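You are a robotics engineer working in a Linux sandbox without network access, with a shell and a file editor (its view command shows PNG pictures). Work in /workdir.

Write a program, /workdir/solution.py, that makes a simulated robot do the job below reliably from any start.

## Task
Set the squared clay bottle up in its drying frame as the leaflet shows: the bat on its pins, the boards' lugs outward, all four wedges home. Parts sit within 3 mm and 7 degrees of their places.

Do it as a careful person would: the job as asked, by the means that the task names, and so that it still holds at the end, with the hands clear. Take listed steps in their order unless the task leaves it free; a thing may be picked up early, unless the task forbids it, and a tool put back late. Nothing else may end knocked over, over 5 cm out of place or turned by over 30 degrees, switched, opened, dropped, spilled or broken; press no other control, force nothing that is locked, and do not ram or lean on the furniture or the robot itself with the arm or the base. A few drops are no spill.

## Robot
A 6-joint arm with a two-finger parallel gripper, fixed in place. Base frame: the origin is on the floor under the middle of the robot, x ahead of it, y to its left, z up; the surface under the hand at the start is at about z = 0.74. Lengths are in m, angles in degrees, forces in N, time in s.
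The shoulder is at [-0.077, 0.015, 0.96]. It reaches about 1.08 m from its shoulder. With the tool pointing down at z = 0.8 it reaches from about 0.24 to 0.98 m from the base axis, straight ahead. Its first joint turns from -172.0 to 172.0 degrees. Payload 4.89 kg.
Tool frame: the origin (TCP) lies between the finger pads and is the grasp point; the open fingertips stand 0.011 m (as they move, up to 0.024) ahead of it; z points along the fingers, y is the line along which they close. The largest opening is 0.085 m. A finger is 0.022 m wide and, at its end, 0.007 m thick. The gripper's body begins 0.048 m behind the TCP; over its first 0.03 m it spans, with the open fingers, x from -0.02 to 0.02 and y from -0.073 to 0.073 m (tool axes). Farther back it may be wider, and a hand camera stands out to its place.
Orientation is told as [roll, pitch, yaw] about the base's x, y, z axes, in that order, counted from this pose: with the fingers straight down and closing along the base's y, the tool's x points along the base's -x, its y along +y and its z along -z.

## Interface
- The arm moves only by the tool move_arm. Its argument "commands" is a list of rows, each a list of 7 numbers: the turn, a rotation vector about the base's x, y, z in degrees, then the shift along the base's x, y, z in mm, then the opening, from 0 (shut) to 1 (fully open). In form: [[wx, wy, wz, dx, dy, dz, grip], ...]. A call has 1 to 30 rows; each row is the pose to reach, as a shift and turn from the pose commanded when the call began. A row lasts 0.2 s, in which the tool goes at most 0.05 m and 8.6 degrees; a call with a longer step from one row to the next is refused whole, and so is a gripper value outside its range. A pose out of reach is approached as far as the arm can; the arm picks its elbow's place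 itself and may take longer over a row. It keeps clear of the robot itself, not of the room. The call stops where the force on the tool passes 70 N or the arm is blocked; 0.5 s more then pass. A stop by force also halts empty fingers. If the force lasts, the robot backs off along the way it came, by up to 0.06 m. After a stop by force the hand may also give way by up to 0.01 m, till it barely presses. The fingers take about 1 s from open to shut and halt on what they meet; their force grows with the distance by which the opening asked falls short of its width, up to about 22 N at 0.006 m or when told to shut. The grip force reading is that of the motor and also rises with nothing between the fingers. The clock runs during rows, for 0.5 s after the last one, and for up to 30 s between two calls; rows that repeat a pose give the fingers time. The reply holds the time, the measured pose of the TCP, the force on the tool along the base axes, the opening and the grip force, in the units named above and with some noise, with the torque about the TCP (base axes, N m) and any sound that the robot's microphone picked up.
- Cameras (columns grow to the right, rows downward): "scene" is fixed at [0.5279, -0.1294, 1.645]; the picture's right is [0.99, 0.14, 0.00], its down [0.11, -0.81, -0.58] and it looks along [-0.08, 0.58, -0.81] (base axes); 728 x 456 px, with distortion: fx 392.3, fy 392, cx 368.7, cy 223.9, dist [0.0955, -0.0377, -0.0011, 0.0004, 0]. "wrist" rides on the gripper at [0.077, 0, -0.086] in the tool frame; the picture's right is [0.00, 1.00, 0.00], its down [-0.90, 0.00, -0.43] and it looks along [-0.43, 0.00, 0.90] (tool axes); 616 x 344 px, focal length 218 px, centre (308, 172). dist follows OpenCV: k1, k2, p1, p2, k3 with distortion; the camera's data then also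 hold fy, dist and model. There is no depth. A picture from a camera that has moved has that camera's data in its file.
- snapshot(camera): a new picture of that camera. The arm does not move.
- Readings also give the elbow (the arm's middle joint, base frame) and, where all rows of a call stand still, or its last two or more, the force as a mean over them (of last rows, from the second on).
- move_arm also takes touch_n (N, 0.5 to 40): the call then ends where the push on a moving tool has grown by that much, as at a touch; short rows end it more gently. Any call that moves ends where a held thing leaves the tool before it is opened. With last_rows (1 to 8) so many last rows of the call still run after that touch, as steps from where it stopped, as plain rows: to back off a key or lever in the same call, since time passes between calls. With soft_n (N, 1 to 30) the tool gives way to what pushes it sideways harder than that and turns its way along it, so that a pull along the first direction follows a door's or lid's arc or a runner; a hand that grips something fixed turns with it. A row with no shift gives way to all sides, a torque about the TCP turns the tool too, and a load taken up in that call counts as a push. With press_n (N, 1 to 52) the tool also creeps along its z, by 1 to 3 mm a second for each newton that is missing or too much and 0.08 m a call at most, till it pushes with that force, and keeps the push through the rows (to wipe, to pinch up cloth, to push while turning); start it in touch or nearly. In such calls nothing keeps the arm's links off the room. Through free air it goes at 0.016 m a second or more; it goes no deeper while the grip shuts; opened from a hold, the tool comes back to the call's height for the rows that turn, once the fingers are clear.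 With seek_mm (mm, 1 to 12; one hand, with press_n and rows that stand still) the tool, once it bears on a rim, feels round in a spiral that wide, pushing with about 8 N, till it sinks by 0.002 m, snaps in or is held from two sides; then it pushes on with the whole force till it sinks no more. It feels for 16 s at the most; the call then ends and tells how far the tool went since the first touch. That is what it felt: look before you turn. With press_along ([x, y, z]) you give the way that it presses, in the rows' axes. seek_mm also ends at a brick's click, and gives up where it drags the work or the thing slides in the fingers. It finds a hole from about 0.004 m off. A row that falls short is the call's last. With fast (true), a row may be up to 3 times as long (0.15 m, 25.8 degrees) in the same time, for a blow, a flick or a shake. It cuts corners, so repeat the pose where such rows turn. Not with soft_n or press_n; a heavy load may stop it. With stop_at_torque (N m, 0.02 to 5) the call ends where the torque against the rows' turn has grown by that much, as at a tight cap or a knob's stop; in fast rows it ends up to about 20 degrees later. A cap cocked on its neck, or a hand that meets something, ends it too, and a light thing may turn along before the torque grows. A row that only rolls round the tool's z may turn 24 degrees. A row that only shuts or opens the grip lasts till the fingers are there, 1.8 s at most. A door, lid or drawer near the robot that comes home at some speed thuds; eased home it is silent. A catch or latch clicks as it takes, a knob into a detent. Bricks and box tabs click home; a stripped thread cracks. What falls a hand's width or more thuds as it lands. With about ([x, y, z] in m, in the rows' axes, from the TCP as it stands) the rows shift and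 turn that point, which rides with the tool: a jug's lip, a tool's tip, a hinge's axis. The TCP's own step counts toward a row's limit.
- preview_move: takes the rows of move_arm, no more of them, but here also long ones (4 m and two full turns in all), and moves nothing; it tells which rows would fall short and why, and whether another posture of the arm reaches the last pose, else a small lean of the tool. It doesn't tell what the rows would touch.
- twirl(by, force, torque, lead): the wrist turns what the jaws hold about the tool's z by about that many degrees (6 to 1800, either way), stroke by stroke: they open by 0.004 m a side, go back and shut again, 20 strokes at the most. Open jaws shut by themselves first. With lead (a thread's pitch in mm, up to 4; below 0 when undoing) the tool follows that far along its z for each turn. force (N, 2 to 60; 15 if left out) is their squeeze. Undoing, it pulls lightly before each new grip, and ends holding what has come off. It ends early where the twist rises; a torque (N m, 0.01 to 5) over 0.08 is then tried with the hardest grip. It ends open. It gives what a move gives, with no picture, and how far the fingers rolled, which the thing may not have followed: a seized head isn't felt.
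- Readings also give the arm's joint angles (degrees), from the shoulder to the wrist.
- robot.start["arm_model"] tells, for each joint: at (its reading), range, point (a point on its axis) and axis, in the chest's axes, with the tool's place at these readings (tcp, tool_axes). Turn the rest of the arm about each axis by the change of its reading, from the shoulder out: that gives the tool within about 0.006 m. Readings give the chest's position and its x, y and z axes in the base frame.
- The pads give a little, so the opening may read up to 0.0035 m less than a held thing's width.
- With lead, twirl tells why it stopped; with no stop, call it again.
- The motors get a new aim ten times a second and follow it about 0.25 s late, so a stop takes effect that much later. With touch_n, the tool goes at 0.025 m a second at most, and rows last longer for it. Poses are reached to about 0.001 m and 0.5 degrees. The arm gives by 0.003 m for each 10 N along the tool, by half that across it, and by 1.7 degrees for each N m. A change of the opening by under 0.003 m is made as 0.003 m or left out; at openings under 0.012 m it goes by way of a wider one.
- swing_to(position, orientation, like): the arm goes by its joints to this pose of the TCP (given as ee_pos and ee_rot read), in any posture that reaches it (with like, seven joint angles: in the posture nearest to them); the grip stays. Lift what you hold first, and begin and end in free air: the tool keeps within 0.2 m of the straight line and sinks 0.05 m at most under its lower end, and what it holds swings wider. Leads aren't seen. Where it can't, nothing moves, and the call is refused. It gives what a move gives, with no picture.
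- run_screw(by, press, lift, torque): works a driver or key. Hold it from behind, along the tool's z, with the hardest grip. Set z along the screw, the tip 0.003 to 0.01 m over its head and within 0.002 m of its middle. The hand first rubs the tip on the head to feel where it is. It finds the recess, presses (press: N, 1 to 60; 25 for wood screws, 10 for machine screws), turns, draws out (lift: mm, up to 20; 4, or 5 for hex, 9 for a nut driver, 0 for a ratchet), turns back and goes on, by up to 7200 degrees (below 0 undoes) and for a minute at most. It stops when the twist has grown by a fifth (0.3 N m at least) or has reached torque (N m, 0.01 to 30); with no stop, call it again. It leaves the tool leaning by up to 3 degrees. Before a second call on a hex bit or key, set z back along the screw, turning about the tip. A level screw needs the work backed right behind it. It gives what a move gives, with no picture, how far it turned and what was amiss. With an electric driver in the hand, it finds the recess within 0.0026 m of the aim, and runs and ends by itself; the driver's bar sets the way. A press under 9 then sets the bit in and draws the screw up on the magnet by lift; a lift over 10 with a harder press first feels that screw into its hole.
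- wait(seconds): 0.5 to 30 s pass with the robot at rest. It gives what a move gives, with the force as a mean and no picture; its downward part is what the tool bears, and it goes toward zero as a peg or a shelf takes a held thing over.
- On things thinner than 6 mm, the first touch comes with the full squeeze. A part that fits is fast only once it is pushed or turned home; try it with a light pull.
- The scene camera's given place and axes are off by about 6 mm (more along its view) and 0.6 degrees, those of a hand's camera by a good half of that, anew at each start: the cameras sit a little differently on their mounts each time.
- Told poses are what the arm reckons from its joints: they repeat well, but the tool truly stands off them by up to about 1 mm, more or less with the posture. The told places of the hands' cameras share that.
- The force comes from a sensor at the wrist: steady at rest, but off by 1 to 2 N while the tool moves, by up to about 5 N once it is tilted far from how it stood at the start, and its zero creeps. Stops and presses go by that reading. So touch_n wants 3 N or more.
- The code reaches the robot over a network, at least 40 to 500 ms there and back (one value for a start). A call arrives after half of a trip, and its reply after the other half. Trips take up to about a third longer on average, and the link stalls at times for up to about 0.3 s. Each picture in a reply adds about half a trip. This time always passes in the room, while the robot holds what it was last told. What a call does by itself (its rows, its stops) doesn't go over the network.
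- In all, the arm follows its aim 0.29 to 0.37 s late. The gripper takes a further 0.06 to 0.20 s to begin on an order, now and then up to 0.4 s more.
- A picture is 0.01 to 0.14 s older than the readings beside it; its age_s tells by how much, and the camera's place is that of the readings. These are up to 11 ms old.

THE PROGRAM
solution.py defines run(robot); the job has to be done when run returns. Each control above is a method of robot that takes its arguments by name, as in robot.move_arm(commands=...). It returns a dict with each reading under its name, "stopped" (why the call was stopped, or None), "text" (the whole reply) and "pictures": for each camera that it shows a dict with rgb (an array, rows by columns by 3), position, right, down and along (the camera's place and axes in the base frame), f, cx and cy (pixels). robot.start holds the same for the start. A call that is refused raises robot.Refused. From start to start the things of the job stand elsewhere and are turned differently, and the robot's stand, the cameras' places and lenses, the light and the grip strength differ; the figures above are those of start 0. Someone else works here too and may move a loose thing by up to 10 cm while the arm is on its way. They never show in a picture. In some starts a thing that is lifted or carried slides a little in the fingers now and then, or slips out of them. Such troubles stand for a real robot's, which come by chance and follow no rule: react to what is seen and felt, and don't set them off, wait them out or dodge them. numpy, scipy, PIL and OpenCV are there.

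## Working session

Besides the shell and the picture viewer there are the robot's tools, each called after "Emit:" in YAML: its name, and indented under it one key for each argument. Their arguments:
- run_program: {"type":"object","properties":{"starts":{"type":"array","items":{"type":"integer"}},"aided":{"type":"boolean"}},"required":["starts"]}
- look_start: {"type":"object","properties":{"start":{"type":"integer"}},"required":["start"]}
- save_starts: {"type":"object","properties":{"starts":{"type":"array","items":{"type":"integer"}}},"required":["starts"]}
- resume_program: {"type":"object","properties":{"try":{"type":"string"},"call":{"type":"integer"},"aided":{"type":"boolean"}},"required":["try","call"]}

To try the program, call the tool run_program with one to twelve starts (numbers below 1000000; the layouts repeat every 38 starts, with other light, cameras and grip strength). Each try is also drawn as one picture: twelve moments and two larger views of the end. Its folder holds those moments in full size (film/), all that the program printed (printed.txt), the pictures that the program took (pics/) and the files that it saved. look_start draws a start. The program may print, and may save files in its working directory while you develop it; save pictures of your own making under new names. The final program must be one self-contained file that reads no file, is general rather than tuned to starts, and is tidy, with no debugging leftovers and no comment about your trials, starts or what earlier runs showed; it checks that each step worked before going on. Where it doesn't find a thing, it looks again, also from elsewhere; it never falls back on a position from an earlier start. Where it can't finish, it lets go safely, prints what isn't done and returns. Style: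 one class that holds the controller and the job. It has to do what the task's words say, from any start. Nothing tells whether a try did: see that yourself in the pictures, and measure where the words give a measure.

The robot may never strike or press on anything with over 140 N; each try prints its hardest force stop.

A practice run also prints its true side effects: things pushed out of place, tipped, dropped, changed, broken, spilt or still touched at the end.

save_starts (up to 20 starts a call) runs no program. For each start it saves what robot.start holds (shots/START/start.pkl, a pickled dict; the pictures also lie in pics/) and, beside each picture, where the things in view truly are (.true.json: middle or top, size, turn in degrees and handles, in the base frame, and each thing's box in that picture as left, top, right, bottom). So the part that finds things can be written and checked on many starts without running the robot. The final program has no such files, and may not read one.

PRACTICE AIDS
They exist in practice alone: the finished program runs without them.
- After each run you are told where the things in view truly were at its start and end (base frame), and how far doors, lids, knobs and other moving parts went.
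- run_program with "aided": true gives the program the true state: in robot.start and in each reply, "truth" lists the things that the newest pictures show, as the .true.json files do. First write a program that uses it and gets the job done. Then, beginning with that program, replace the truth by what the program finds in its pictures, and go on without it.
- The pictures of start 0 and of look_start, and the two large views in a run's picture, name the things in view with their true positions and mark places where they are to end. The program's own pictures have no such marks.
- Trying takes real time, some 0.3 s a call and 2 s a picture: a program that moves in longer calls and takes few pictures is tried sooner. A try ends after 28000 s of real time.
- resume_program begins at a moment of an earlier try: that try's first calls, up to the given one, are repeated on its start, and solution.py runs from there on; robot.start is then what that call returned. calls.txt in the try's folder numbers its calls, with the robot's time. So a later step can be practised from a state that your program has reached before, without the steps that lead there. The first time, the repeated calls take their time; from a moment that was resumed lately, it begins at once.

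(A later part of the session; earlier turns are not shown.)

```bash
cd /workdir && cat src/d_find.py src/e_plan.py
```

```text
# ---------------------------------------------------------------- finding things

def tones(picture):
    """Brightness, redness and blueness of each pixel, as logarithms."""
    red, green, blue = np.log(blur(picture.rgb.astype(np.float32), 0.8) + 8).transpose(2, 0, 1)
    return np.dstack([(red + green + blue) / 3, red - green, blue - red])


def tint(thing, pictures):
    """A thing's median tones, less those of the table around it."""
    found = []
    around = middle(thing) * [1, 1, 0] + np.concatenate([ring(r, TABLE) for r in (60, 100, 140, 180)])
    for picture in pictures:
        both = []
        for points in (placed(thing.pose, thing.shape.inner), around):
            pixels = project(picture, points)[0][None]
            usable = sample(picture.usable, pixels, cv2.INTER_NEAREST)[0] > 0
            both.append(sample(picture.tones, pixels)[0, usable])
        if min(map(len, both)) > 10:
            found.append(np.median(both[0], 0) - np.median(both[1], 0))
    return np.median(found, 0) if found else np.zeros(3)


def edge_directions(pictures, grid):
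    """Where the pictures agree on edges at the grid's height: a complex number of twice the normal's angle."""
    total, count = 0.0, 0.7
    for picture in pictures:
        image, valid = from_above(picture, picture.tones * np.float32([1.0, 2.0, 1.0]), grid, 56)
        dx, dy = (cv2.Sobel(image, -1, k, 1 - k, scale=1 / 8) for k in (1, 0))
        doubled = (dx * dx - dy * dy).sum(2) + 2j * (dx * dy).sum(2)
        valid = cv2.erode(valid.astype(np.uint8), np.ones((3, 3), np.uint8))
        total, count = total + valid * doubled / (np.abs(doubled) + 0.07 ** 2), count + valid
    field = (total / count).astype(np.complex64)
    field = np.dstack([field.real, field.imag])
    return blur(field, 0.7) - blur(field, 5.0)


def guesses(shape, rest, levels, period, fields, count):
    """Poses at which the shape's level edges, turned about the vertical, match the edge directions best."""
    step, size = fields.step, int(shape.radius / fields.step) + 3
    overhead = Record(camera=shift(z=5000) @ turn(x=180), f=4200.0, centre=np.array([200.0, 200.0]),
                      usable=np.ones((400, 400), np.uint8))
    seen = outline(Record(shape=shape, pose=rest), overhead)
    points, normals = placed(rest, shape.points[seen.index]), seen.normals * [1, -1]
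    layers = [(fields.at(z), np.abs(points[:, 2] - z) < 7) for z in levels]
    yaws = np.linspace(0, period, max(1, int(np.radians(period) * shape.radius / 5)), endpoint=False)
    best, best_yaw = np.full(fields.grid.shape[:2], -1.0, np.float32), np.zeros(fields.grid.shape[:2])
    for yaw in yaws:
        score = 0.0
        for field, use in layers:
            spin = np.exp(1j * np.radians(yaw))
            spots = (points[use, :2] @ [1, 1j]) * spin / step + size * (1 + 1j)
            kernel = np.zeros((2 * size + 1, 2 * size + 1), complex)
            np.add.at(kernel, (spots.imag.round().astype(int), spots.real.round().astype(int)),
                      (normals[use] @ [1, 1j] * spin) ** 2 / sum(use.sum() for _, use in layers))
            score += cv2.filter2D(field[..., 0], -1, kernel.real) + cv2.filter2D(field[..., 1], -1, kernel.imag)
        best_yaw[score > best] = yaw
        best = np.maximum(best, score)
    peaks = np.argwhere(best == cv2.dilate(best, np.ones((9, 9), np.uint8)))
    peaks = peaks[np.argsort(-best[tuple(peaks.T)])[:count]]
    return [(best[row, col], shift(*fields.grid[row, col, :2]) @ turn(z=best_yaw[row, col]) @ rest) for row, col in peaks]


def edge_fields(pictures, centre, reach, step=3.0):
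    """Edge directions over a square of the table, worked out for each height when it is first asked for."""
    grid = level_grid([centre[0], centre[1], 0.0], reach, step)
    return Record(grid=grid, step=step, at=lru_cache(None)(lambda z: edge_directions(pictures, grid + np.float32(z * UP))))


LEVEL = (0.2, 0.2, 10, 10, 10, 3)
BEDDED = (0.02, 0.02, 10, 10, 10, 0.15)
FREE = (15, 15, 15, 10, 10, 10)
BOARD_MIDDLE = shift(z=BOARD_HEIGHT / 2)
BOARD_FLAT = turn(x=-90) @ inv(BOARD_MIDDLE)
BOARD_FLIPS = [BOARD_MIDDLE @ flip @ inv(BOARD_MIDDLE) for flip in (turn(), turn(y=180), turn(z=180), turn(x=180))]
PINS = make_shape("pins", WHEEL.solids[1:], pitch=1.0)


def rest(pose, levels, period, least, tints, spread=LEVEL, variants=(turn(),), usual=True):
    """A way of resting: the pose over the origin, the heights of its top edges, the turn after which it looks
    the same, the agreement and range of tints that it must show, and the changes from which fits begin."""
    return Record(pose=pose, levels=levels, period=period, least=least, tints=np.array(tints), spread=spread,
                  variants=variants, usual=usual)


WOOD, PALE = [(-0.7, -0.15, -0.25), (0.9, 0.12, 0.35)], [(0.15, -0.22, -0.2), (1.0, 0.06, 0.4)]
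GREY, BROWN = [(-1.2, -0.4, 0.08), (0.5, -0.02, 0.9)], [(-1.3, 0.08, -0.9), (-0.05, 0.42, 0.0)]
RED = [(-1.4, 0.35, -2.0), (0.3, 1.4, -0.3)]
BOARD_LEANS = [BOARD_MIDDLE @ shift(y=-rise) @ turn(x=pitch) @ inv(BOARD_MIDDLE)
               for rise, pitch in ((0, 5), (0, -5), (10, 0), (18, 16), (18, -16), (26, 0))]
WHEEL.rests = [rest(shift(z=785), [785], 1, 0.35, GREY)]
BAT.rests = [rest(shift(z=z), [z, z - SLOT_DEPTH], 180, 0.38, WOOD, usual=z == 797) for z in (797, 812, 767)]
BOTTLE.rests = [rest(shift(z=TABLE), [888], 1, 0.3, GREY, variants=[turn(z=yaw) for yaw in (0, 30, 60)])]
COLLAR.rests = [rest(shift(z=TABLE), [756], 90, 0.33, BROWN)]
RACK.rests = [rest(shift(z=TABLE), [766], 180, 0.45, WOOD, variants=[shift(y=y) for y in (0, 52, -52)])]
BOARD.rests = [rest(shift(z=750) @ BOARD_FLAT, [753], 180, 0.42, PALE, FREE, BOARD_LEANS),
               rest(shift(z=TABLE + 3), [858], 180, 0.3, WOOD, (2, 2, 10, 10, 10, 6),
                    [shift(x=x) @ flip for x in (0, 11, -11) for flip in BOARD_FLIPS[::2]])]
WEDGE.rests = [rest(shift(0, -6.3, 784), [804], 180, 0.25, RED, variants=[shift(y=y) for y in (0, 13, -13)])]

# The exact poses in which things rest level, and the turns after which they look nearly the same.
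BOARD.beds = [shift(z=TABLE + 4.73) @ turn(x=-84.4), shift(z=TABLE + 5) @ turn(x=90)] + [
    shift(z=TABLE + z) @ end for z in (0, RACK_FLOOR) for end in BOARD_FLIPS[:2]]
BAT.beds = [way.pose for way in BAT.rests]
BOTTLE.beds = [shift(z=TABLE)]
COLLAR.beds = [shift(z=TABLE)]
RACK.beds = [shift(z=TABLE)]
WEDGE.beds = [shift(z=784)]
BAT.flips = BOTTLE.flips = COLLAR.flips = RACK.flips = WEDGE.flips = [turn()]
BOARD.flips = BOARD_FLIPS


def nearest_pictures(pictures, point, count=7):
    """The nearest pictures that have this point in view."""
    def shows(picture):
        return sample(picture.usable, project(picture, point[None])[0][None], cv2.INTER_NEAREST)[0, 0]
    return sorted(filter(shows, pictures), key=lambda picture: norm(picture.camera[:3, 3] - point))[:count]


def best_fit(shape, poses, pictures, others, spread, pivot=None):
    """The best of the fits that begin at these poses."""
    trials = [Record(shape=shape, pose=pose) for pose in poses]
    best = trials[0] if len(trials) == 1 else max(
        trials, key=lambda trial: fit(trial, pictures, others, spread, pivot, reaches=(6, 3.5, 2)))
    best.score = fit(best, pictures, others, spread, pivot)
    return best


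def coincide(thing, other):
    """Whether two things take up the same room."""
    return (depth_in(other.shape, placed(inv(other.pose) @ thing.pose, thing.shape.inner)) < 1).mean() > 0.2


def plausible(thing, way, pictures):
    tone = tint(thing, pictures)
    return thing.score > way.least and ((way.tints[0] < tone) & (tone < way.tints[1])).all()


def lowest(thing):
    return placed(thing.pose, thing.shape.points)[:, 2].min()


def bedded(thing, bed):
    """The nearest pose to a thing's that differs from bed only by a level shift and a turn about the vertical."""
    spin = thing.pose[:3, :3] @ bed[:3, :3].T
    pose = turn(z=bearing((spin[0, 0] + spin[1, 1], spin[1, 0] - spin[0, 1]))) @ bed
    return shift(*(middle(thing) - placed(pose, thing.shape.middle[None])[0])[:2]) @ pose


def evidence(thing, pictures, others):
    """Edge points that are there count for a pose, those that are missing against it."""
    found = (snap_to_edges(seen, 1.5) for seen in outlines(thing, pictures, others))
    return sum((np.sqrt(merit) * np.exp(-0.5 * offset ** 2) - 0.28).sum() for offset, merit in found)


def settle(thing, pictures, others, trust=0.0):
    """Decides which way round a roughly fitted thing is, and whether it rests level or leans on something.
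    The present way round begins with a lead of trust."""
    others = [other for other in others if other is not thing]
    best = []
    for flip in thing.shape.flips:
        free = Record(shape=thing.shape, pose=thing.pose @ flip, level=False)
        fit(free, pictures, others, FREE, reaches=(2.5, 1.5))
        propped = gaps(placed(free.pose, free.shape.points), others).min() < 4
        free.merit = evidence(free, pictures, others) * (0.85 if propped else 0.4) - 10 * max(0, TABLE - 3 - lowest(free))
        trials = [free]
        for bed in thing.shape.beds:
            trial = Record(shape=thing.shape, pose=bedded(free, bed), level=True)
            if apart(trial.pose, free.pose)[0] < 14 and norm(middle(trial) - middle(free)) < 9:
                fit(trial, pictures, others, BEDDED, reaches=(4, 2.5, 1.5, 1.5))
                trial.merit = evidence(trial, pictures, others)
                trials.append(trial)
        best.append(max(trials, key=lambda trial: trial.merit))
    best[0].merit += trust
    best.sort(key=lambda trial: -trial.merit)
    thing.pose, thing.level = best[0].pose, best[0].level
    thing.lead = best[0].merit - best[1].merit if best[1:] else 0.0
    thing.score = agreement(thing, pictures, others)[0]


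def orient_wheel(wheel, pictures, others):
    def pins_at(yaw):
        return Record(shape=PINS, pose=wheel.pose @ turn(z=yaw))
    pins = max(map(pins_at, range(0, 180, 2)), key=lambda trial: agreement(trial, pictures, others)[0])
    fit(pins, pictures, others, (0.01, 0.01, 3, 0.1, 0.1, 0.1), reaches=(2, 1.5, 1.5))
    wheel.pose = pins.pose


def find(shape, count, known, pictures, fields, unusual=False):
    """Up to count things of this shape that the pictures show besides the known ones."""
    candidates = []
    for way in shape.rests:
        if way.usual or unusual:
            for _, pose in guesses(shape, way.pose, way.levels, way.period, fields, 2 * count + 2):
                near = nearest_pictures(pictures, placed(pose, shape.middle[None])[0])
                if near:
                    thing = best_fit(shape, [pose @ variant for variant in way.variants], near, known, way.spread)
                    candidates.append((thing, way, near))
    found = []
    while len(found) < count:
        fitting = [thing for thing, way, near in candidates
                   if plausible(thing, way, near) and not any(coincide(thing, other) for other in known + found)]
        if not fitting:
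            break
        found.append(max(fitting, key=lambda thing: thing.score))
        for thing, way, near in candidates:
            if 0 < norm(middle(thing) - middle(found[-1])) < 2 * shape.radius:
                thing.score = fit(thing, near, known + found, way.spread, reaches=(3, 2, 1.5))
    return found


WEDGE_FLIP = shift(y=6.3) @ turn(z=180) @ shift(y=-6.3)


def rack_of(wedges, pictures, others):
    """The rack that these wedges stand in. Their flat faces lie on its marks, so it tells their way round too."""
    poses = [wedges[0].pose @ flip @ shift(0, y, -44) for flip in (turn(), WEDGE_FLIP) for y in (-72, -24, 24, 72)]
    spots = np.array([middle(wedge) for wedge in wedges])
    reaches = np.array([np.abs(placed(inv(pose), spots)[:, 1]).max() for pose in poses])
    poses = [pose for pose, reach in zip(poses, reaches) if reach < max(90, reaches.min() + 1)]
    rack = best_fit(WEDGE_RACK, poses, nearest_pictures(pictures, spots.mean(0)), others, (0.1, 0.1, 4, 2, 0.3, 0.5))
    for wedge in wedges:
        wedge.pose = min((wedge.pose, wedge.pose @ WEDGE_FLIP),
                         key=lambda pose: abs((inv(rack.pose) @ pose)[1, 3] % 48 - 24))
    return rack


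def map_room(pictures, things, centre, step=6.0):
    """Distances to the edge of the bare table, and to whatever else may stand tall: leaflet, pots, walls."""
    grid = level_grid([centre[0], centre[1], TABLE], 800, step)
    layers, weights = [], []
    for picture in pictures:
        bare = np.ones_like(picture.usable)
        for thing in things:
            pixels, depth = project(picture, placed(thing.pose, np.concatenate(thing.shape.solids)))
            if depth.min() > 30:
                cv2.fillConvexPoly(bare, cv2.convexHull(pixels.round().astype(np.int32)), 0)
        tone, valid = from_above(picture, blur(picture.tones, 2.0), grid, 62)
        valid &= from_above(picture, cv2.erode(bare, np.ones((11, 11), np.uint8)), grid)[0] > 0
        layers.append(tone)
        weights.append(valid * unit(picture.camera[:3, 3] - grid)[..., 2] ** 6)
    layers, weights = np.array(layers), np.array(weights)
    close = norm(grid[..., :2] - centre[:2], axis=2) < 300
    usual = np.median(layers[(weights > 0) & close], 0)
    odd = (norm((layers - usual) * [0.0, 2.0, 1.0], axis=3) > 0.36) | (layers[..., 0] - usual[0] > 0.4)
    wood = ((weights * ~odd).sum(0) > 0.5 * weights.sum(0)).astype(np.uint8)
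    for thing in things:
        spots = (placed(thing.pose, np.concatenate(thing.shape.solids))[:, :2] - grid[0, 0, :2]) / step
        footprint = cv2.convexHull(spots.round().astype(np.int32))
        cv2.fillConvexPoly(wood, footprint, 1)
        cv2.polylines(wood, [footprint], True, 1, 7)
    wood = cv2.morphologyEx(wood, cv2.MORPH_OPEN, np.ones((5, 5), np.uint8))
    wood = cv2.morphologyEx(wood, cv2.MORPH_CLOSE, np.ones((7, 7), np.uint8))
    table = np.zeros_like(wood)
    cv2.drawContours(table, [max(cv2.findContours(wood, cv2.RETR_EXTERNAL, cv2.CHAIN_APPROX_SIMPLE)[0],
                                 key=cv2.contourArea)], 0, 1, -1)
    table = cv2.morphologyEx(table, cv2.MORPH_OPEN, cv2.getStructuringElement(cv2.MORPH_ELLIPSE, (25, 25))) > 0
    in_front = grid[..., :2] @ unit(centre[:2]) < norm(centre[:2]) - 60

    def signed(mask):
        within, without = (cv2.distanceTransform(side.astype(np.uint8), cv2.DIST_L2, 5) for side in (mask, ~mask))
        return step * np.where(mask, within - 0.5, 0.5 - without)
    return Record(corner=grid[0, 0, :2], step=step, inside=signed(table), clear=signed(table | in_front))


def look_up(room, layer, points):
    cells = np.clip(((points[..., :2] - room.corner) / room.step).round().astype(int), 0, len(layer) - 1)
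    return layer[cells[..., 1], cells[..., 0]]


# ---------------------------------------------------------------- room to move

FAR, TALLEST, ARM_RADIUS = 40.0, 290.0, 56.0


def gaps(points, things, room=None, reach=FAR):
    """Distances of points from the nearest thing and, given a room, from what stands round the bare table."""
    flat = points.reshape(-1, 3)
    least = np.full(len(flat), reach)
    low = np.flatnonzero(flat[:, 2] < TABLE + TALLEST + reach)
    spots = flat[low]
    if room is not None:
        height = spots[:, 2] - TABLE
        aside = look_up(room, room.clear, spots) + 10 + 0.25 * height
        least[low] = np.minimum(reach, np.maximum(aside, height - TALLEST))
    for thing in things:
        near = np.flatnonzero(((spots - middle(thing)) ** 2).sum(1) < (thing.shape.radius + reach) ** 2)
        local = placed(inv(thing.pose), spots[near])
        boxed = ((local > thing.shape.low - reach) & (local < thing.shape.high + reach)).all(1)
        if boxed.any():
            index = low[near[boxed]]
            least[index] = np.minimum(least[index], depth_in(thing.shape, local[boxed]))
    return least.reshape(points.shape[:-1])


def leeway(tools, opening, things, room, load=None):
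    """For each tool pose: the joints' slack, the gap to all around, and the height above the table.
    load holds the points of a carried thing, in the tool's frame."""
    tools = np.asarray(tools)
    arm = posture(tools)
    found = Record(slack=arm.slack.reshape(tools.shape[:-2]), gap=np.full(tools.shape[:-2], -FAR),
                   height=np.zeros(tools.shape[:-2]))
    reached = found.slack > 0
    if reached.any():
        skin = hand_points(round(opening))
        points = placed(tools[reached], skin if load is None else np.concatenate([skin, load]))
        spine = arm.spine[reached.ravel()]
        arm_gap = np.minimum(gaps(spine, things, room, FAR + ARM_RADIUS), spine[..., 2] - TABLE).min(1) - ARM_RADIUS
        found.gap[reached] = np.minimum(gaps(points, things, room).min(1), arm_gap)
        found.height[reached] = points[..., 2].min(1) - TABLE
    return found


def skin_of(shape, pose):
    return placed(pose, shape.points[:260])


def raised(tool, z):
    """The tool at this height, drawn in as far as the arm's reach asks."""
    poses = [frame(tool[:3, :3], polar(norm(tool[:2, 3]) - pull, bearing(tool[:2, 3]), z)) for pull in range(0, 300, 10)]
    return poses[int(np.argmax(posture(poses).slack > min(4, posture(tool).slack[0] - 0.5)))]


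def route(start, end, measure, margin, floor=0.0):
    """The lowest way up, round the base and down that keeps the margin; failing that, the widest; or None."""
    def widths(poses):
        found = measure(poses)
        return np.minimum(found.gap, found.height)

    at_ends = np.minimum(widths([start, end]) - 2, margin)
    best, best_spare = None, 3.0 - margin
    for rise, bow in product((0, 20, 45, 75, 110, 160, 220), (0, -90, 90)):
        top = max(start[2, 3], end[2, 3], floor) + rise
        up, over = raised(start, top), raised(end, top)
        legs = line(start, up, 12), arc(up, over, bow), line(over, end, 12)
        path = [pose for leg in legs for pose in leg]
        needed = np.repeat([at_ends[0], margin, at_ends[1]], [len(leg) for leg in legs])
        found = widths(path)
        spare = np.where(found > np.minimum(needed, 3.0), found - needed, -np.inf).min()
        if spare >= 0:
            return path
        if spare > best_spare:
            best, best_spare = path, spare
    return best


# ---------------------------------------------------------------- grasps and places

HOVER, LIFT = 50.0, 45.0
FLOOR = Record(shape=None, pose=shift())


def grasps(tips, along, closing, width, opening, cost=0.0, roll=0.0):
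    """A grasp with the camera on either side: the fingers come along one way, till their middle is at tips."""
    along, closing = np.array(along, float), np.array(closing, float)
    tool = frame(np.stack([np.cross(closing, along), closing, along], 1), tips) @ turn(x=roll)
    return [Record(tool=tool @ turn(z=side) @ shift(z=-fingertip(width)), width=width, opening=opening, cost=cost)
            for side in (0, 180)]


def upright_grasps(tips, width, opening, turns):
    """Grasps from straight above that close along x, and their copies turned about the thing's z."""
    return [grasp for spin in (turn(z=angle) for angle in turns)
            for grasp in grasps(spin[:3, :3] @ tips, -UP, spin[:3, 0], width, opening)]


def top_grasps():
    """A standing board by its edges, with the hand to the lugs' side."""
    return [grasp for bite, lean, offset in product((22, 16), (0, 9, 18), (8.0, 4.0)) for grasp in grasps(
        (0, offset, BOARD_HEIGHT - bite), turn(x=-lean)[:3, :3] @ -UP, (1, 0, 0), BOARD_WIDTH, 64.0,
        0.03 * lean + 0.1 * (22 - bite) + 0.05 * offset)]


@lru_cache(None)
def side_grasps():
    """A board by its edges, from either face, with the hand leaning towards its top or its foot."""
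    found = []
    for face, lean, spot, bite, roll in product((1, -1), (55, 45, 35, 25, 12, 0, -20, -40), (100, 86, 72, 56, 38, 22),
                                                (15, 11, 8), (0, 7, -7, 13, -13)):
        sine, cosine = np.sin(np.radians(lean)), np.cos(np.radians(lean))
        tips = (0, face * (bite - 5 - 11 * abs(sine)), spot)
        cost = 0.012 * abs(lean - 42) + 0.012 * abs(spot - 80) + 0.09 * (15 - bite) + 0.25 * abs(roll)
        found += grasps(tips, (0, face * cosine, -sine), (1, 0, 0), BOARD_WIDTH, 64.0, cost, roll)
    hand = placed(np.array([grasp.tool for grasp in found]), hand_points(64))
    free = gaps(hand, [Record(shape=BOARD, pose=shift())], reach=5.0).min(1) > 1.5
    return [grasp for grasp, fits in zip(found, free) if fits]


BAT.grasps = upright_grasps((0, 0, -6), 56.9, 60.5, [0])
BOTTLE.grasps = upright_grasps((0, 0, 132), 32.0, 52.0, range(0, 180, 30))
COLLAR.grasps = [grasp for end in (1, -1) for grasp in upright_grasps((46.6, 67 * end, 2.5), 13.8, 25.0, range(0, 360, 90))]
WEDGE.grasps = upright_grasps((0, 13.0, 4), 28.0, 39.0, [0])
BOARD.grasps = top_grasps()


def place(anchor, pose, way, cost=0.0):
    """Where a thing is to go, in the anchor's frame, and the shifts from there at which it pauses on its way in.
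    The camera has the best view from the side that the thing comes from."""
    return Record(anchor=anchor, pose=pose, way=[shift(*offset) @ pose for offset in way], cost=cost,
                  side=unit(np.array(way[0]) * [1.0, 1.0, 0.0]))


def tightness(found):
    """The cost of small gaps and of joints near their limits, along the last axis of what leeway() gives."""
    gap, slack = found.gap.min(-1), found.slack.min(-1)
    cost = 12 / np.maximum(gap, 0.1) + 3 / (np.maximum(slack, 0) + 1)
    return np.where((gap > 1.5) & (found.height.min(-1) > 1.2), cost, np.inf)


def placing_costs(tool, opening, places, things, room):
    """The cost of each place, for a hand that holds the thing at this tool pose in its frame."""
    ways = [[spot.anchor.pose @ pose @ tool for pose in (spot.way[0], spot.way[-1], spot.pose)] for spot in places]
    ways = [way + [way[-1] @ shift(z=-back) for back in (20, HOVER)] for way in ways]
    costs = [spot.cost + norm(spot.side) - (spot.pose @ tool)[:3, 0] @ spot.side for spot in places]
    return tightness(leeway(ways, opening, things, room)) + costs


def way_out(thing, others):
    """Shifts that take a thing away: straight up, or first out from under whatever is over it. None if neither."""
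    points = placed(thing.pose, thing.shape.points[:600])
    over = [other for other in others if other.shape.name in ("wheel", "board", "bottle")]
    allowed = min(gaps(points, over).min() - 1.0, 1.0)
    for reach in (0, 25, 50, 80):
        slides = [polar(reach, azimuth, 3.0) for azimuth in range(0, 360 if reach else 1, 30)]
        ways = [[slide * share for share in (0.2, 0.5, 1)] + [slide + z * UP for z in range(4, 45, 6)] for slide in slides]
        widths = gaps(points + np.array(ways)[:, :, None], over).min((1, 2))
        if widths.max() > allowed:
            slide = slides[widths.argmax()]
            return [slide, slide + LIFT * UP] if reach else [LIFT * UP]
    return None


def choose(thing, options, places, things, room):
    """The cheapest grasp and place that the hand has room for, or None."""
    others = [other for other in things if other is not thing]
    out = way_out(thing, others)
    if out is None or not places:
        return None
    tools = thing.pose @ np.array([grasp.tool for grasp in options])
    possible = np.flatnonzero((tools[:, 2, 2] < -0.3) & (posture(tools).slack > 0))
    costs = np.array([grasp.cost for grasp in options])
    best = None
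    for batch in np.array_split(possible[np.argsort(costs[possible])], len(possible) // 60 + 1):
        if len(batch) == 0 or (best and costs[batch].min() > best.cost):
            break
        ways = [[tool @ shift(z=-back) for back in (0, 10, 25, HOVER)] + [shift(*step) @ tool for step in out]
                for tool in tools[batch]]
        taking = costs[batch] + tightness(leeway(ways, options[0].opening, others, room)) + 3.0 * (len(out) - 1)
        for cost, index in sorted(zip(taking, batch)):
            if cost >= (best.cost if best else np.inf):
                break
            totals = cost + placing_costs(options[index].tool, options[index].opening, places, others, room)
            if totals.min() < (best.cost if best else np.inf):
                best = Record(thing=thing, grasp=options[index], places=places, out=out, cost=totals.min())
    return best


def rack_places(rack, things):
    """The free slots of the rack, either way round."""
    poses = [shift(0, y, RACK_FLOOR) @ turn(z=way) for y in RACK_SLOTS for way in (0, 180)]
    others = [other for other in things if other is not rack]
    return [place(rack, pose, [(0, 0, 45), (0, 0, 22.5)]) for pose in poses
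            if gaps(skin_of(BOARD, rack.pose @ pose), others).min() > 8]


def table_places(shape, beds, things, room, near):
    """Free spots of the table that are easy to reach. A lying board is turned with its top towards the robot."""
    spots = np.array([polar(radius, bearing(near) + aside, TABLE + 8) for radius in range(450, 800, 45)
                      for aside in range(-60, 61, 4)])
    spare = np.minimum(gaps(spots, things, reach=220.0), look_up(room, room.inside, spots) - 30) - shape.radius
    costs = norm(spots - near, axis=1) / 200 + 60 / np.clip(spare + 10, 1, 70)
    places = []
    for _ in range(3):
        spot, cost = spots[costs.argmin()], costs.min()
        if spare[costs.argmin()] > 5:
            for (rank, bed), heading in product(enumerate(beds), (0, 50, -50, 100, -100)):
                pose = turn(z=bearing(spot) + 180 + heading - bearing(bed[:, 2])) @ bed
                pose = shift(*(spot - placed(pose, shape.middle[None])[0])[:2]) @ pose
                places.append(place(FLOOR, pose, [(0, 0, 25), (0, 0, 4.5)], cost + rank + abs(heading) / 100))
        costs[norm(spots - spot, axis=1) < 90] = np.inf
    return places
```

```bash
cd /workdir && cat src/f_job.py
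```

```text
# ---------------------------------------------------------------- the job

def step(name, shape, anchor, pose, turns, way, side=0):
    """A step of the leaflet: a thing of this shape is to sit at pose in its anchor, on one of the anchor's sides."""
    outer = turn(z=90 * side)
    return Record(name=name, shape=shape, anchor=anchor, poses=[outer @ pose @ turn(z=angle) for angle in turns],
                  way=placed(outer, np.array(way, float)))


def board_step(side):
    return step(f"board {side + 1}", BOARD, BAT, shift(0, SLOT_RADIUS, -SLOT_DEPTH), [0], [(0, 18, 42), (0, 0.3, 22.5)], side)


def wedge_step(side):
    return step(f"wedge {side + 1}", WEDGE, COLLAR, shift(0, 39.1, COLLAR_HEIGHT), [0], [(0, 8, 62), (0, 1.8, 38)], side)


SQUARE = (0, 90, 180, 270)
STEPS = [step("bat", BAT, WHEEL, shift(z=BAT_HEIGHT), (0, 180), [(0, 0, 40), (0, 0, 19)]),
         board_step(0), board_step(1),
         step("bottle", BOTTLE, BAT, shift(-0.3, 0.3), SQUARE, [(30, -30, 18), (3, -3, 6), (0, 0, 3.5)]),
         board_step(2), board_step(3),
         step("collar", COLLAR, BAT, shift(z=LUG_TOP - SLOT_DEPTH), SQUARE, [(0, 0, 95), (0, 0, 29)]),
         *map(wedge_step, range(4))]
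COUNTS = [(WHEEL, 1), (BAT, 1), (BOTTLE, 1), (COLLAR, 1), (RACK, 1), (BOARD, 4), (WEDGE, 4)]
# Views over the table: azimuth from the wheel's, distance from the base, the camera's heading and its slant.
SURVEY = [(28, 720, -90, 0), (20, 840, 0, 24), (16, 560, 0, 0), (-2, 700, 90, 0), (-12, 840, 0, 24),
          (-22, 700, -90, 0), (-28, 500, 0, 0), (-36, 820, 0, 24), (-44, 680, 90, 0)]
TRAVEL_HEIGHT = 1000.0
IN_HAND, SLID = (1.5, 0.15, 1.5, 0.15, 0.2, 0.2), (1.5, 10, 1.5, 5, 0.2, 5)
SLIDES = list(product((0, 5, -5, 11, -11), (0, 4, -4), (0, 5)))
HOPS = [(0, 0), (0, 2), (0, -2), (2, 0), (-2, 0), (0, 4.5), (0, -4.5), (4, 0), (-4, 0), (0, 7), (0, -7)]
SEATED, STILL = (0.1, 0.1, 0.5, 0.5, 0.5, 0.15), (0.01, 0.01, 0.1, 0.2, 0.2, 0.02)
LOOSE = ("bat", "board", "bottle", "collar", "wedge", "board rack")
MOST_MOVES = 45


def among(thing, things):
    return any(thing is other for other in things)


class Job:
    """Controls the arm and does the job. InterruptedError is a mishap that another attempt may get over."""

    def __init__(self, robot):
        self.robot = robot
        self.things, self.room = [], None
        self.mount, self.camera_offsets = MOUNT, []
        self.held, self.grip, self.last_seen = None, None, None
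        self.opening = FULLY_OPEN
        self.read(robot.start)

    # ------------------------------------------------------------ moving

    def read(self, reply):
        axes = Rotation.from_euler("xyz", reply["ee_rot"], degrees=True).as_matrix() @ DOWN[:3, :3]
        self.tool = frame(axes, 1000 * np.asarray(reply["ee_pos"]))
        self.width = 1000 * reply["grip_width"]
        self.force = np.asarray(reply["force"])
        if self.held:
            self.held.pose = self.tool @ self.grip.hold

    def send(self, poses, **options):
        """Runs through the poses, one row each. False if the arm stopped early or fell short."""
        size = 30 if options else 20
        for first in range(0, len(poses), size):
            rows = poses[first:first + size]
            reply = self.robot.move_arm(commands=[
                [*map(float, np.concatenate(difference(self.tool, pose))), self.opening / FULLY_OPEN] for pose in rows],
                **options)
            self.read(reply)
            if self.held and self.width < self.grip.width - 4:
                lost, self.held = self.held, None
                self.lose(lost, middle(lost))
                raise InterruptedError(f"the {lost.shape.name} slipped out of the fingers")
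            if reply["stopped"] or apart(self.tool, rows[-1])[1] > 12:
                return False
        return True

    def follow(self, poses):
        """Moves through free air."""
        rows, last = [], self.tool
        for pose, following in zip(poses, poses[1:] + [None]):
            if following is None or (np.array(apart(last, following)) > (7.5, 30)).any():
                rows += line(last, pose, 30)
                last = pose
        if not self.send(rows + rows[-1:]):
            raise InterruptedError("the arm was stopped on its way")

    def feel(self, poses, force=4.0, pace=1.5):
        """Creeps through the poses. False if it touched something before the last."""
        rows = [row for start, end in zip([self.tool] + poses, poses) for row in line(start, end, pace, 1.0)]
        return self.send(rows, touch_n=force)

    def set_opening(self, opening):
        self.opening = float(np.clip(opening, 0, FULLY_OPEN))
        self.send([self.tool] * 3)

    def measure(self, tools):
        load = skin_of(self.held.shape, self.grip.hold) if self.held else None
        return leeway(tools, self.grip.width if self.held else self.opening, self.obstacles(), self.room, load)

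    def way_to(self, tool):
        far = apart(self.tool, tool)[1] > 130
        return route(self.tool, tool, self.measure, 18.0, TRAVEL_HEIGHT if far and not self.held else 0.0)

    def go(self, tool):
        path = self.way_to(tool)
        if path is None:
            raise InterruptedError("there is no free way")
        self.follow(path)

    # ------------------------------------------------------------ looking

    def all(self, shape):
        return [thing for thing in self.things if thing.shape is shape]

    def obstacles(self):
        return [thing for thing in self.things if thing is not self.held]

    def snap(self):
        data = self.robot.snapshot(camera="wrist")["pictures"]["wrist"]
        camera = told_camera(data)
        self.camera_offsets.append(np.concatenate(difference(camera, self.tool @ MOUNT)))
        picture = make_picture(data, tool_from_camera(camera, np.mean(self.camera_offsets[:13], 0)), self.width, self.mount)
        picture.told = camera
        return picture

    def look(self, target, distance, headings, slant):
        """Pictures of a spot from about these headings, which count from the way out from the base."""
        pictures = []
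        for heading in headings:
            views = [viewpoint(target, distance + back, bearing(target) + heading * share + aside, slant + steeper)
                     for back, steeper, share, aside in product((0, 60, 130), (0, -12, 12), (1, 0.6, 0.25), (0, 15))]
            found = self.measure(views)
            paths = (self.way_to(views[index]) for index in np.flatnonzero((found.gap > 30) & (found.slack > 2))[:4])
            path = next(filter(None, paths), None)
            if path:
                self.follow(path)
                pictures.append(self.snap())
        return pictures

    def spot_wheel(self):
        """Roughly where the wheel is: the bluest disc of its size."""
        azimuth = bearing(self.tool[:2, 3])
        self.follow([shift(z=max(1.0, 1100 - self.tool[2, 3])) @ self.tool])
        self.follow(arc(self.tool, viewpoint(polar(660, azimuth), 620, azimuth, 14)))
        picture = self.snap()
        grid = level_grid(polar(660, azimuth, 785), 700, 4.0)
        blueness, valid = from_above(picture, picture.tones[..., 2].copy(), grid, 70)
        blueness = np.where(valid, np.minimum(blueness - np.median(blueness[valid]), 0.6), 0).astype(np.float32)
        radii = 4 * np.hypot(*np.mgrid[-32:33, -32:33])
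        disc, rim = radii < 95, (radii > 101) & (radii < 125)
        match = cv2.filter2D(blueness, -1, disc / disc.sum() - rim / rim.sum())
        match[np.abs(norm(grid[..., :2], axis=2) - 690) > 210] = 0
        return grid.reshape(-1, 3)[match.argmax()].astype(float)

    def sweep(self, wheel, variation):
        """Pictures of the whole work area. Each variation stands a little elsewhere."""
        azimuth = bearing(wheel) + (0, 7, -7)[variation % 3]
        views = [(polar(radius + (0, 60, -60)[variation % 3], azimuth + aside), 430, azimuth + aside + heading, slant)
                 for aside, radius, heading, slant in SURVEY]
        views += [(wheel, 300, azimuth + heading, slant) for heading, slant in ((-90, 20), (0, 35), (90, 20))]
        pictures = []
        for target, height, heading, slant in views:
            view = viewpoint(target, height / np.cos(np.radians(slant)), heading, slant)
            path = self.way_to(view) if self.room else arc(self.tool, view)
            if path and posture(path).slack.min() > 0:
                self.follow(path)
                pictures.append(self.snap())
        return pictures

    def missing(self):
        return [(shape, count - len(self.all(shape))) for shape, count in COUNTS if len(self.all(shape)) < count]

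    def add_missing(self, pictures, centre, reach, unusual):
        fields = edge_fields(pictures, centre, reach)
        for shape, count in self.missing():
            found = find(shape, count, self.things, pictures, fields, unusual)
            self.things += found
            for thing in found:
                near = nearest_pictures(pictures, middle(thing))
                if shape is WHEEL:
                    orient_wheel(thing, near, self.things)
                else:
                    settle(thing, near, self.things)
        self.add_supports(pictures)

    def add_supports(self, pictures):
        """The bat's stand and the wedges' rack, which are known by what they bear."""
        for bat in self.all(BAT):
            if abs(bat.pose[2, 3] - BAT.beds[0][2, 3]) < 3:
                self.things = [thing for thing in self.things if thing.shape is not STAND]
                self.things.append(Record(shape=STAND, pose=shift(*bat.pose[:2, 3], TABLE)))
        racked = [wedge for wedge in self.all(WEDGE) if wedge.level and wedge.pose[2, 2] > 0.9 and not self.on_wheel(wedge)]
        if racked and not self.all(WEDGE_RACK):
            self.things.append(rack_of(racked, pictures, self.things))

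    def survey(self):
        """Calibrates the camera, finds the parts and maps the table."""
        spot = self.spot_wheel()
        pictures = []
        for variation in range(3):
            pictures += self.sweep(spot, variation)
            if variation == 0:
                for picture in pictures:
                    picture.tool = tool_from_camera(picture.told, np.mean(self.camera_offsets, 0))
                    set_mount(picture, MOUNT)
                self.mount = calibrate(pictures)
            self.add_missing(pictures, polar(700, bearing(spot) - 8), 640, variation > 0)
            if not self.missing():
                self.room = map_room(pictures, self.things, middle(self.all(WHEEL)[0]))
                return
        raise RuntimeError(f"I can't find every {self.missing()[0][0].name}")

    def lose(self, thing, spot):
        self.things = [other for other in self.things if other is not thing]
        self.last_seen = np.array([spot[0], spot[1], TABLE + 30])

    def search(self):
        """Looks for lost things: round where one was last seen, then further off, then everywhere."""
        for distance, headings, reach in ((370, (-75, 0, 75), 190), (520, (-110, -35, 35, 110), 380)):
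            pictures = self.look(self.last_seen, distance, headings, 22)
            if pictures:
                self.add_missing(pictures, self.last_seen, reach, True)
            if not self.missing():
                return
        wheel = middle(self.all(WHEEL)[0])
        for variation in range(2):
            self.add_missing(self.sweep(wheel, variation), polar(700, bearing(wheel) - 8), 640, True)
            if not self.missing():
                return
        raise RuntimeError(f"I can't find every {self.missing()[0][0].name}")

    def refit(self, thing, pictures):
        """Fits a resting thing anew; False if the pictures don't show it there."""
        way = min(thing.shape.rests, key=lambda way: abs(way.pose[2, 2] - thing.pose[2, 2]))
        others = [other for other in self.things if other is not thing]
        variants = [turn(), *way.variants] if thing.shape is BOARD and not thing.level else [turn()]
        trial = best_fit(thing.shape, [thing.pose @ variant for variant in variants], pictures, others,
                         way.spread if thing.level else FREE)
        kept = apart(trial.pose, thing.pose)[0] < 20
        settle(trial, pictures, others, min(thing.lead, 25.0) * kept)
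        if trial.score < 0.6 * min(thing.score, 0.55) or not plausible(trial, way, pictures):
            return False
        vars(thing).update(vars(trial))
        return True

    def notice_moves(self, pictures):
        """Drops from the map what these pictures should show clearly, but don't."""
        for thing in self.things:
            close = [picture for picture in pictures if norm(picture.camera[:3, 3] - middle(thing)) < 450]
            if thing.shape.name in LOOSE and not self.on_wheel(thing):
                share, count = agreement(thing, close, self.things)
                if share < 0.13 and count > 120:
                    self.lose(thing, middle(thing))
        if self.missing():
            raise InterruptedError(f"a {self.missing()[0][0].name} is not where it was")

    def inspect(self, thing):
        pictures = self.look(middle(thing), 200 + thing.shape.radius, (-55, 55), 28)
        if not self.refit(thing, pictures):
            self.lose(thing, middle(thing))
        self.notice_moves(pictures)
        self.add_supports(pictures)
        return pictures

    # ------------------------------------------------------------ taking and placing

    def back_off(self):
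        self.follow(line(self.tool, self.tool @ shift(z=-HOVER), 10))

    def take(self, plan, pictures):
        thing, grasp = plan.thing, plan.grasp
        self.set_opening(grasp.opening)
        self.go(thing.pose @ grasp.tool @ shift(z=-HOVER))
        picture = self.snap()
        share, count = agreement(thing, [picture], self.things)
        if share < 0.3 * thing.score and count > 20:
            raise InterruptedError(f"the {thing.shape.name} has been moved")
        fit(thing, pictures + [picture], self.things, BEDDED if thing.level else FREE, reaches=(2, 1.5))
        target = thing.pose @ grasp.tool
        if not self.feel([target @ shift(z=-25), target], pace=2.5):
            if apart(self.tool, target)[1] > 3:
                self.back_off()
                raise InterruptedError("the fingers met something on their way in")
            self.follow([self.tool @ shift(z=-1.5)])
        self.set_opening(grasp.width - 9)
        if abs(self.width - grasp.width) > 3.5:
            self.set_opening(grasp.opening)
            self.back_off()
            raise InterruptedError(f"the fingers didn't get the {thing.shape.name}")
        hold = inv(self.tool) @ thing.pose
        hold[1, 3] = inv(grasp.tool)[1, 3]
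        self.held, self.grip = thing, Record(hold=hold, first=hold, width=self.width, opening=grasp.opening,
                                             origin=thing.pose, pictures=[])
        ends = [self.tool] + [shift(*way) @ self.tool for way in plan.out]
        self.follow([pose for start, end in zip(ends, ends[1:]) for pose in line(start, end, 8)])
        self.check_hold()

    def fit_hold(self, pictures, slid):
        """The held thing, fitted to pictures that were all taken while it sat the same way in the fingers."""
        tool, camera = pictures[-1].tool, pictures[-1].camera
        pictures = [Record(**{**vars(picture), "camera": camera}) for picture in pictures]
        pivot = tool @ shift(z=12)
        starts = [nudged(tool @ self.grip.first, pivot, (0, swing, 0, aside, 0, sag))
                  for swing, aside, sag in (SLIDES if slid else [(0, 0, 0)])]
        trial = best_fit(self.held.shape, starts, pictures, self.obstacles(), SLID if slid else IN_HAND, pivot)
        trial.hold = inv(tool) @ trial.pose
        return trial

    def slide_in(self, pictures):
        """The held thing where it has slid to, if the pictures clearly show that it has."""
        same, slid = self.fit_hold(pictures, False), self.fit_hold(pictures, True)
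        return slid if slid.score > same.score + 0.1 and strays(same, slid, pictures[-1]) > 3.5 else None

    def check_hold(self, anchor=None):
        """Sees how the thing sits in the fingers, and where its anchor is."""
        pictures = [self.snap()]
        if self.slide_in(pictures):
            self.follow([shift(z=16) @ self.tool])
            pictures.append(self.snap())
            slid = self.slide_in(pictures[1:]) and self.slide_in(pictures)
            if slid:
                self.grip.first, self.grip.pictures = slid.hold, []
        self.grip.pictures += pictures
        trial = self.fit_hold(self.grip.pictures[-4:], False)
        self.grip.hold, self.held.pose = trial.hold, trial.pose
        if anchor and anchor.shape and anchor.shape is not WHEEL:
            fit(anchor, pictures, self.things, STILL, reaches=(3, 2, 1.5))

    def short_of(self, spot):
        return (self.held.pose - spot.anchor.pose @ spot.pose)[2, 3]

    def put(self, spot):
        """Brings the held thing in by sight, feels it home and lets go."""
        def tool_for(pose, x=0.0, y=0.0, z=0.0):
            spin = turn(z=bearing(pose[:, 0]))
            return spot.anchor.pose @ shift(*spin[:3, :3] @ (x, y, z)) @ pose @ inv(self.grip.hold)

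        self.go(tool_for(spot.way[0]))
        for pose in spot.way[1:]:
            self.check_hold(spot.anchor)
            self.feel([tool_for(pose)], pace=3.0)
        self.check_hold(spot.anchor)
        above = (spot.way[-1] - spot.pose)[2, 3]
        for x, y in HOPS:
            self.feel([shift(z=max(0.0, above - self.short_of(spot))) @ self.tool, tool_for(spot.way[-1], x, y)], 6.0)
            self.feel([tool_for(spot.pose, x, y, -4)], pace=1.2)
            if self.short_of(spot) < max(above - 11, 4.0) or not spot.anchor.shape:
                break
        else:
            self.follow([shift(z=above + 15 - self.short_of(spot)) @ self.tool])
            raise InterruptedError(f"the {self.held.shape.name} doesn't go in")
        if self.short_of(spot) > 1.8 and above > 11:
            self.feel([tool_for(spot.pose, x / 2, y / 2, -5)], 14.0, 1.2)
        thing, self.held = self.held, None
        thing.pose, thing.level = spot.anchor.pose @ spot.pose, True
        self.set_opening(self.grip.opening)
        self.back_off()

    def put_at_best(self, places):
        costs = placing_costs(inv(self.grip.hold), self.grip.opening, places, self.obstacles(), self.room) if places else []
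        if min(costs, default=np.inf) == np.inf:
            raise InterruptedError(f"the {self.held.shape.name} sits too badly in the fingers")
        self.put(places[np.argmin(costs)])

    def set_aside(self, attempt):
        """Puts the held thing down: in a rack, where it came from, or on the table."""
        thing = self.held
        places = self.table_places(thing)
        for spot in places:
            spot.cost += 6
        if attempt == 0:
            places += rack_places(self.all(RACK)[0], self.obstacles()) if thing.shape is BOARD else []
            places.append(place(FLOOR, self.grip.origin, [(0, 0, LIFT + 15), (0, 0, LIFT - 6)], 3.0))
        self.put_at_best(places)

    # ------------------------------------------------------------ the steps

    def on_wheel(self, thing):
        return any(norm((middle(thing) - middle(wheel))[:2]) < 90 and lowest(thing) > 778 for wheel in self.all(WHEEL))

    def places_of(self, step):
        return [place(anchor, pose, step.way) for anchor in self.all(step.anchor) for pose in step.poses]

    def table_places(self, thing):
        beds = [bed for bed in thing.shape.beds if lowest(Record(shape=thing.shape, pose=bed)) < TABLE + 2]
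        return table_places(thing.shape, beds[:3], [other for other in self.things if other is not thing], self.room,
                            middle(thing))

    def misses(self, thing, step):
        """By how many degrees and mm a thing is off its place."""
        centre = shift(*thing.shape.middle)
        return min((apart(thing.pose @ centre, spot.anchor.pose @ spot.pose @ centre) for spot in self.places_of(step)),
                   default=(180.0, np.inf))

    def sitter(self, step, angle=6.0, distance=3.0):
        """The thing that is in this step's place, if any."""
        return next((thing for thing in self.all(step.shape) if self.on_wheel(thing)
                     and (np.array(self.misses(thing, step)) < (angle, distance)).all()), None)

    def confirm(self, thing, step, pictures):
        """Weighs a thing's sitting in its place against its standing proud, askew or the wrong way round."""
        seat = min((spot.anchor.pose @ spot.pose for spot in self.places_of(step)),
                   key=lambda pose: apart(pose, thing.pose)[0])
        others = [other for other in self.things if other is not thing]
        home = best_fit(thing.shape, [seat], pictures, others, SEATED)
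        starts = [shift(z=z) @ seat for z in (0, 6, 13, 21)] + [seat @ flip for flip in thing.shape.flips[2:3]]
        rival = best_fit(thing.shape, starts, pictures, others, FREE)
        clearly = evidence(rival, pictures, others) > 1.3 * evidence(home, pictures, others) + 25
        best = rival if clearly else home
        thing.pose, thing.score, thing.level = best.pose, best.score, not clearly
        if best.score < 0.2 and agreement(best, pictures, others)[1] > 40:
            self.lose(thing, middle(thing))

    def check_frame(self, steps, headings):
        pictures = self.look(middle(self.all(WHEEL)[0]) + 90 * UP, 270, headings, 30)
        for step in STEPS:
            thing = self.sitter(step, 15.0, 25.0)
            if thing and (among(step, steps) or step.shape.name in ("bat", "collar")):
                self.confirm(thing, step, pictures)
                if step.shape is BAT and thing.pose[:2, 1] @ thing.pose[:2, 3] < 0:
                    thing.pose = thing.pose @ turn(z=180)
        self.notice_moves(pictures)

    def plan(self, things, step):
        """Takes one of the things to its place or, failing that, to where it can be taken better."""
        def best(options, places_for):
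            plans = (choose(thing, options, places_for(thing), self.things, self.room) for thing in things)
            return min(filter(None, plans), key=lambda plan: plan.cost, default=None)

        options = step.shape.grasps
        plan = best(options, lambda thing: self.places_of(step))
        if plan:
            return plan
        if step.shape is BOARD:
            options = options + side_grasps()
            plan = best(options, lambda thing: rack_places(self.all(RACK)[0], self.things))
        if plan is None or plan.cost > 5:
            detour = best(options, self.table_places)
            plan = detour if detour and (plan is None or detour.cost + 2 < plan.cost) else plan
        if plan is None:
            raise InterruptedError(f"there is no room to take the {step.shape.name}")
        return plan

    def advance(self, step):
        """Does the next move towards a step."""
        done = [self.sitter(other) for other in STEPS]
        in_the_way = self.sitter(step, 181.0, 25.0)
        free = [in_the_way] if in_the_way else [thing for thing in self.all(step.shape) if not among(thing, done)]
        thing = free[0] if len(free) == 1 else self.plan(free, step).thing
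        pictures = self.inspect(thing)
        if self.sitter(step):
            return
        plan = self.plan([thing], step)
        self.take(plan, pictures)
        self.put_at_best(plan.places)
        if self.on_wheel(thing):
            self.check_frame([step], (-50, 50))

    def undone(self):
        return [step for step in STEPS if not self.sitter(step)]

    def work(self):
        self.survey()
        checked, failed_puts = False, 0
        for _ in range(MOST_MOVES):
            try:
                if self.held:
                    failed_puts += 1
                    self.set_aside(failed_puts - 1)
                elif self.missing():
                    self.search()
                elif self.undone():
                    checked, failed_puts = False, 0
                    self.advance(self.undone()[0])
                elif not checked:
                    self.check_frame(STEPS, (-125, -45, 45, 125))
                    checked = True
                else:
                    return
            except InterruptedError as mishap:
                print(f"Trying again: {mishap}.")
        raise RuntimeError("too much has gone wrong")

    def finish(self):
        self.follow(line(self.tool, raised(self.tool, max(self.tool[2, 3], 1080.0)), 20))


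def run(robot):
    job = Job(robot)
    try:
        job.work()
        print("The drying frame is set up.")
    except RuntimeError as trouble:
        print(f"Giving up: {trouble}. Not done: {', '.join(step.name for step in job.undone())}.")
    job.finish()
```

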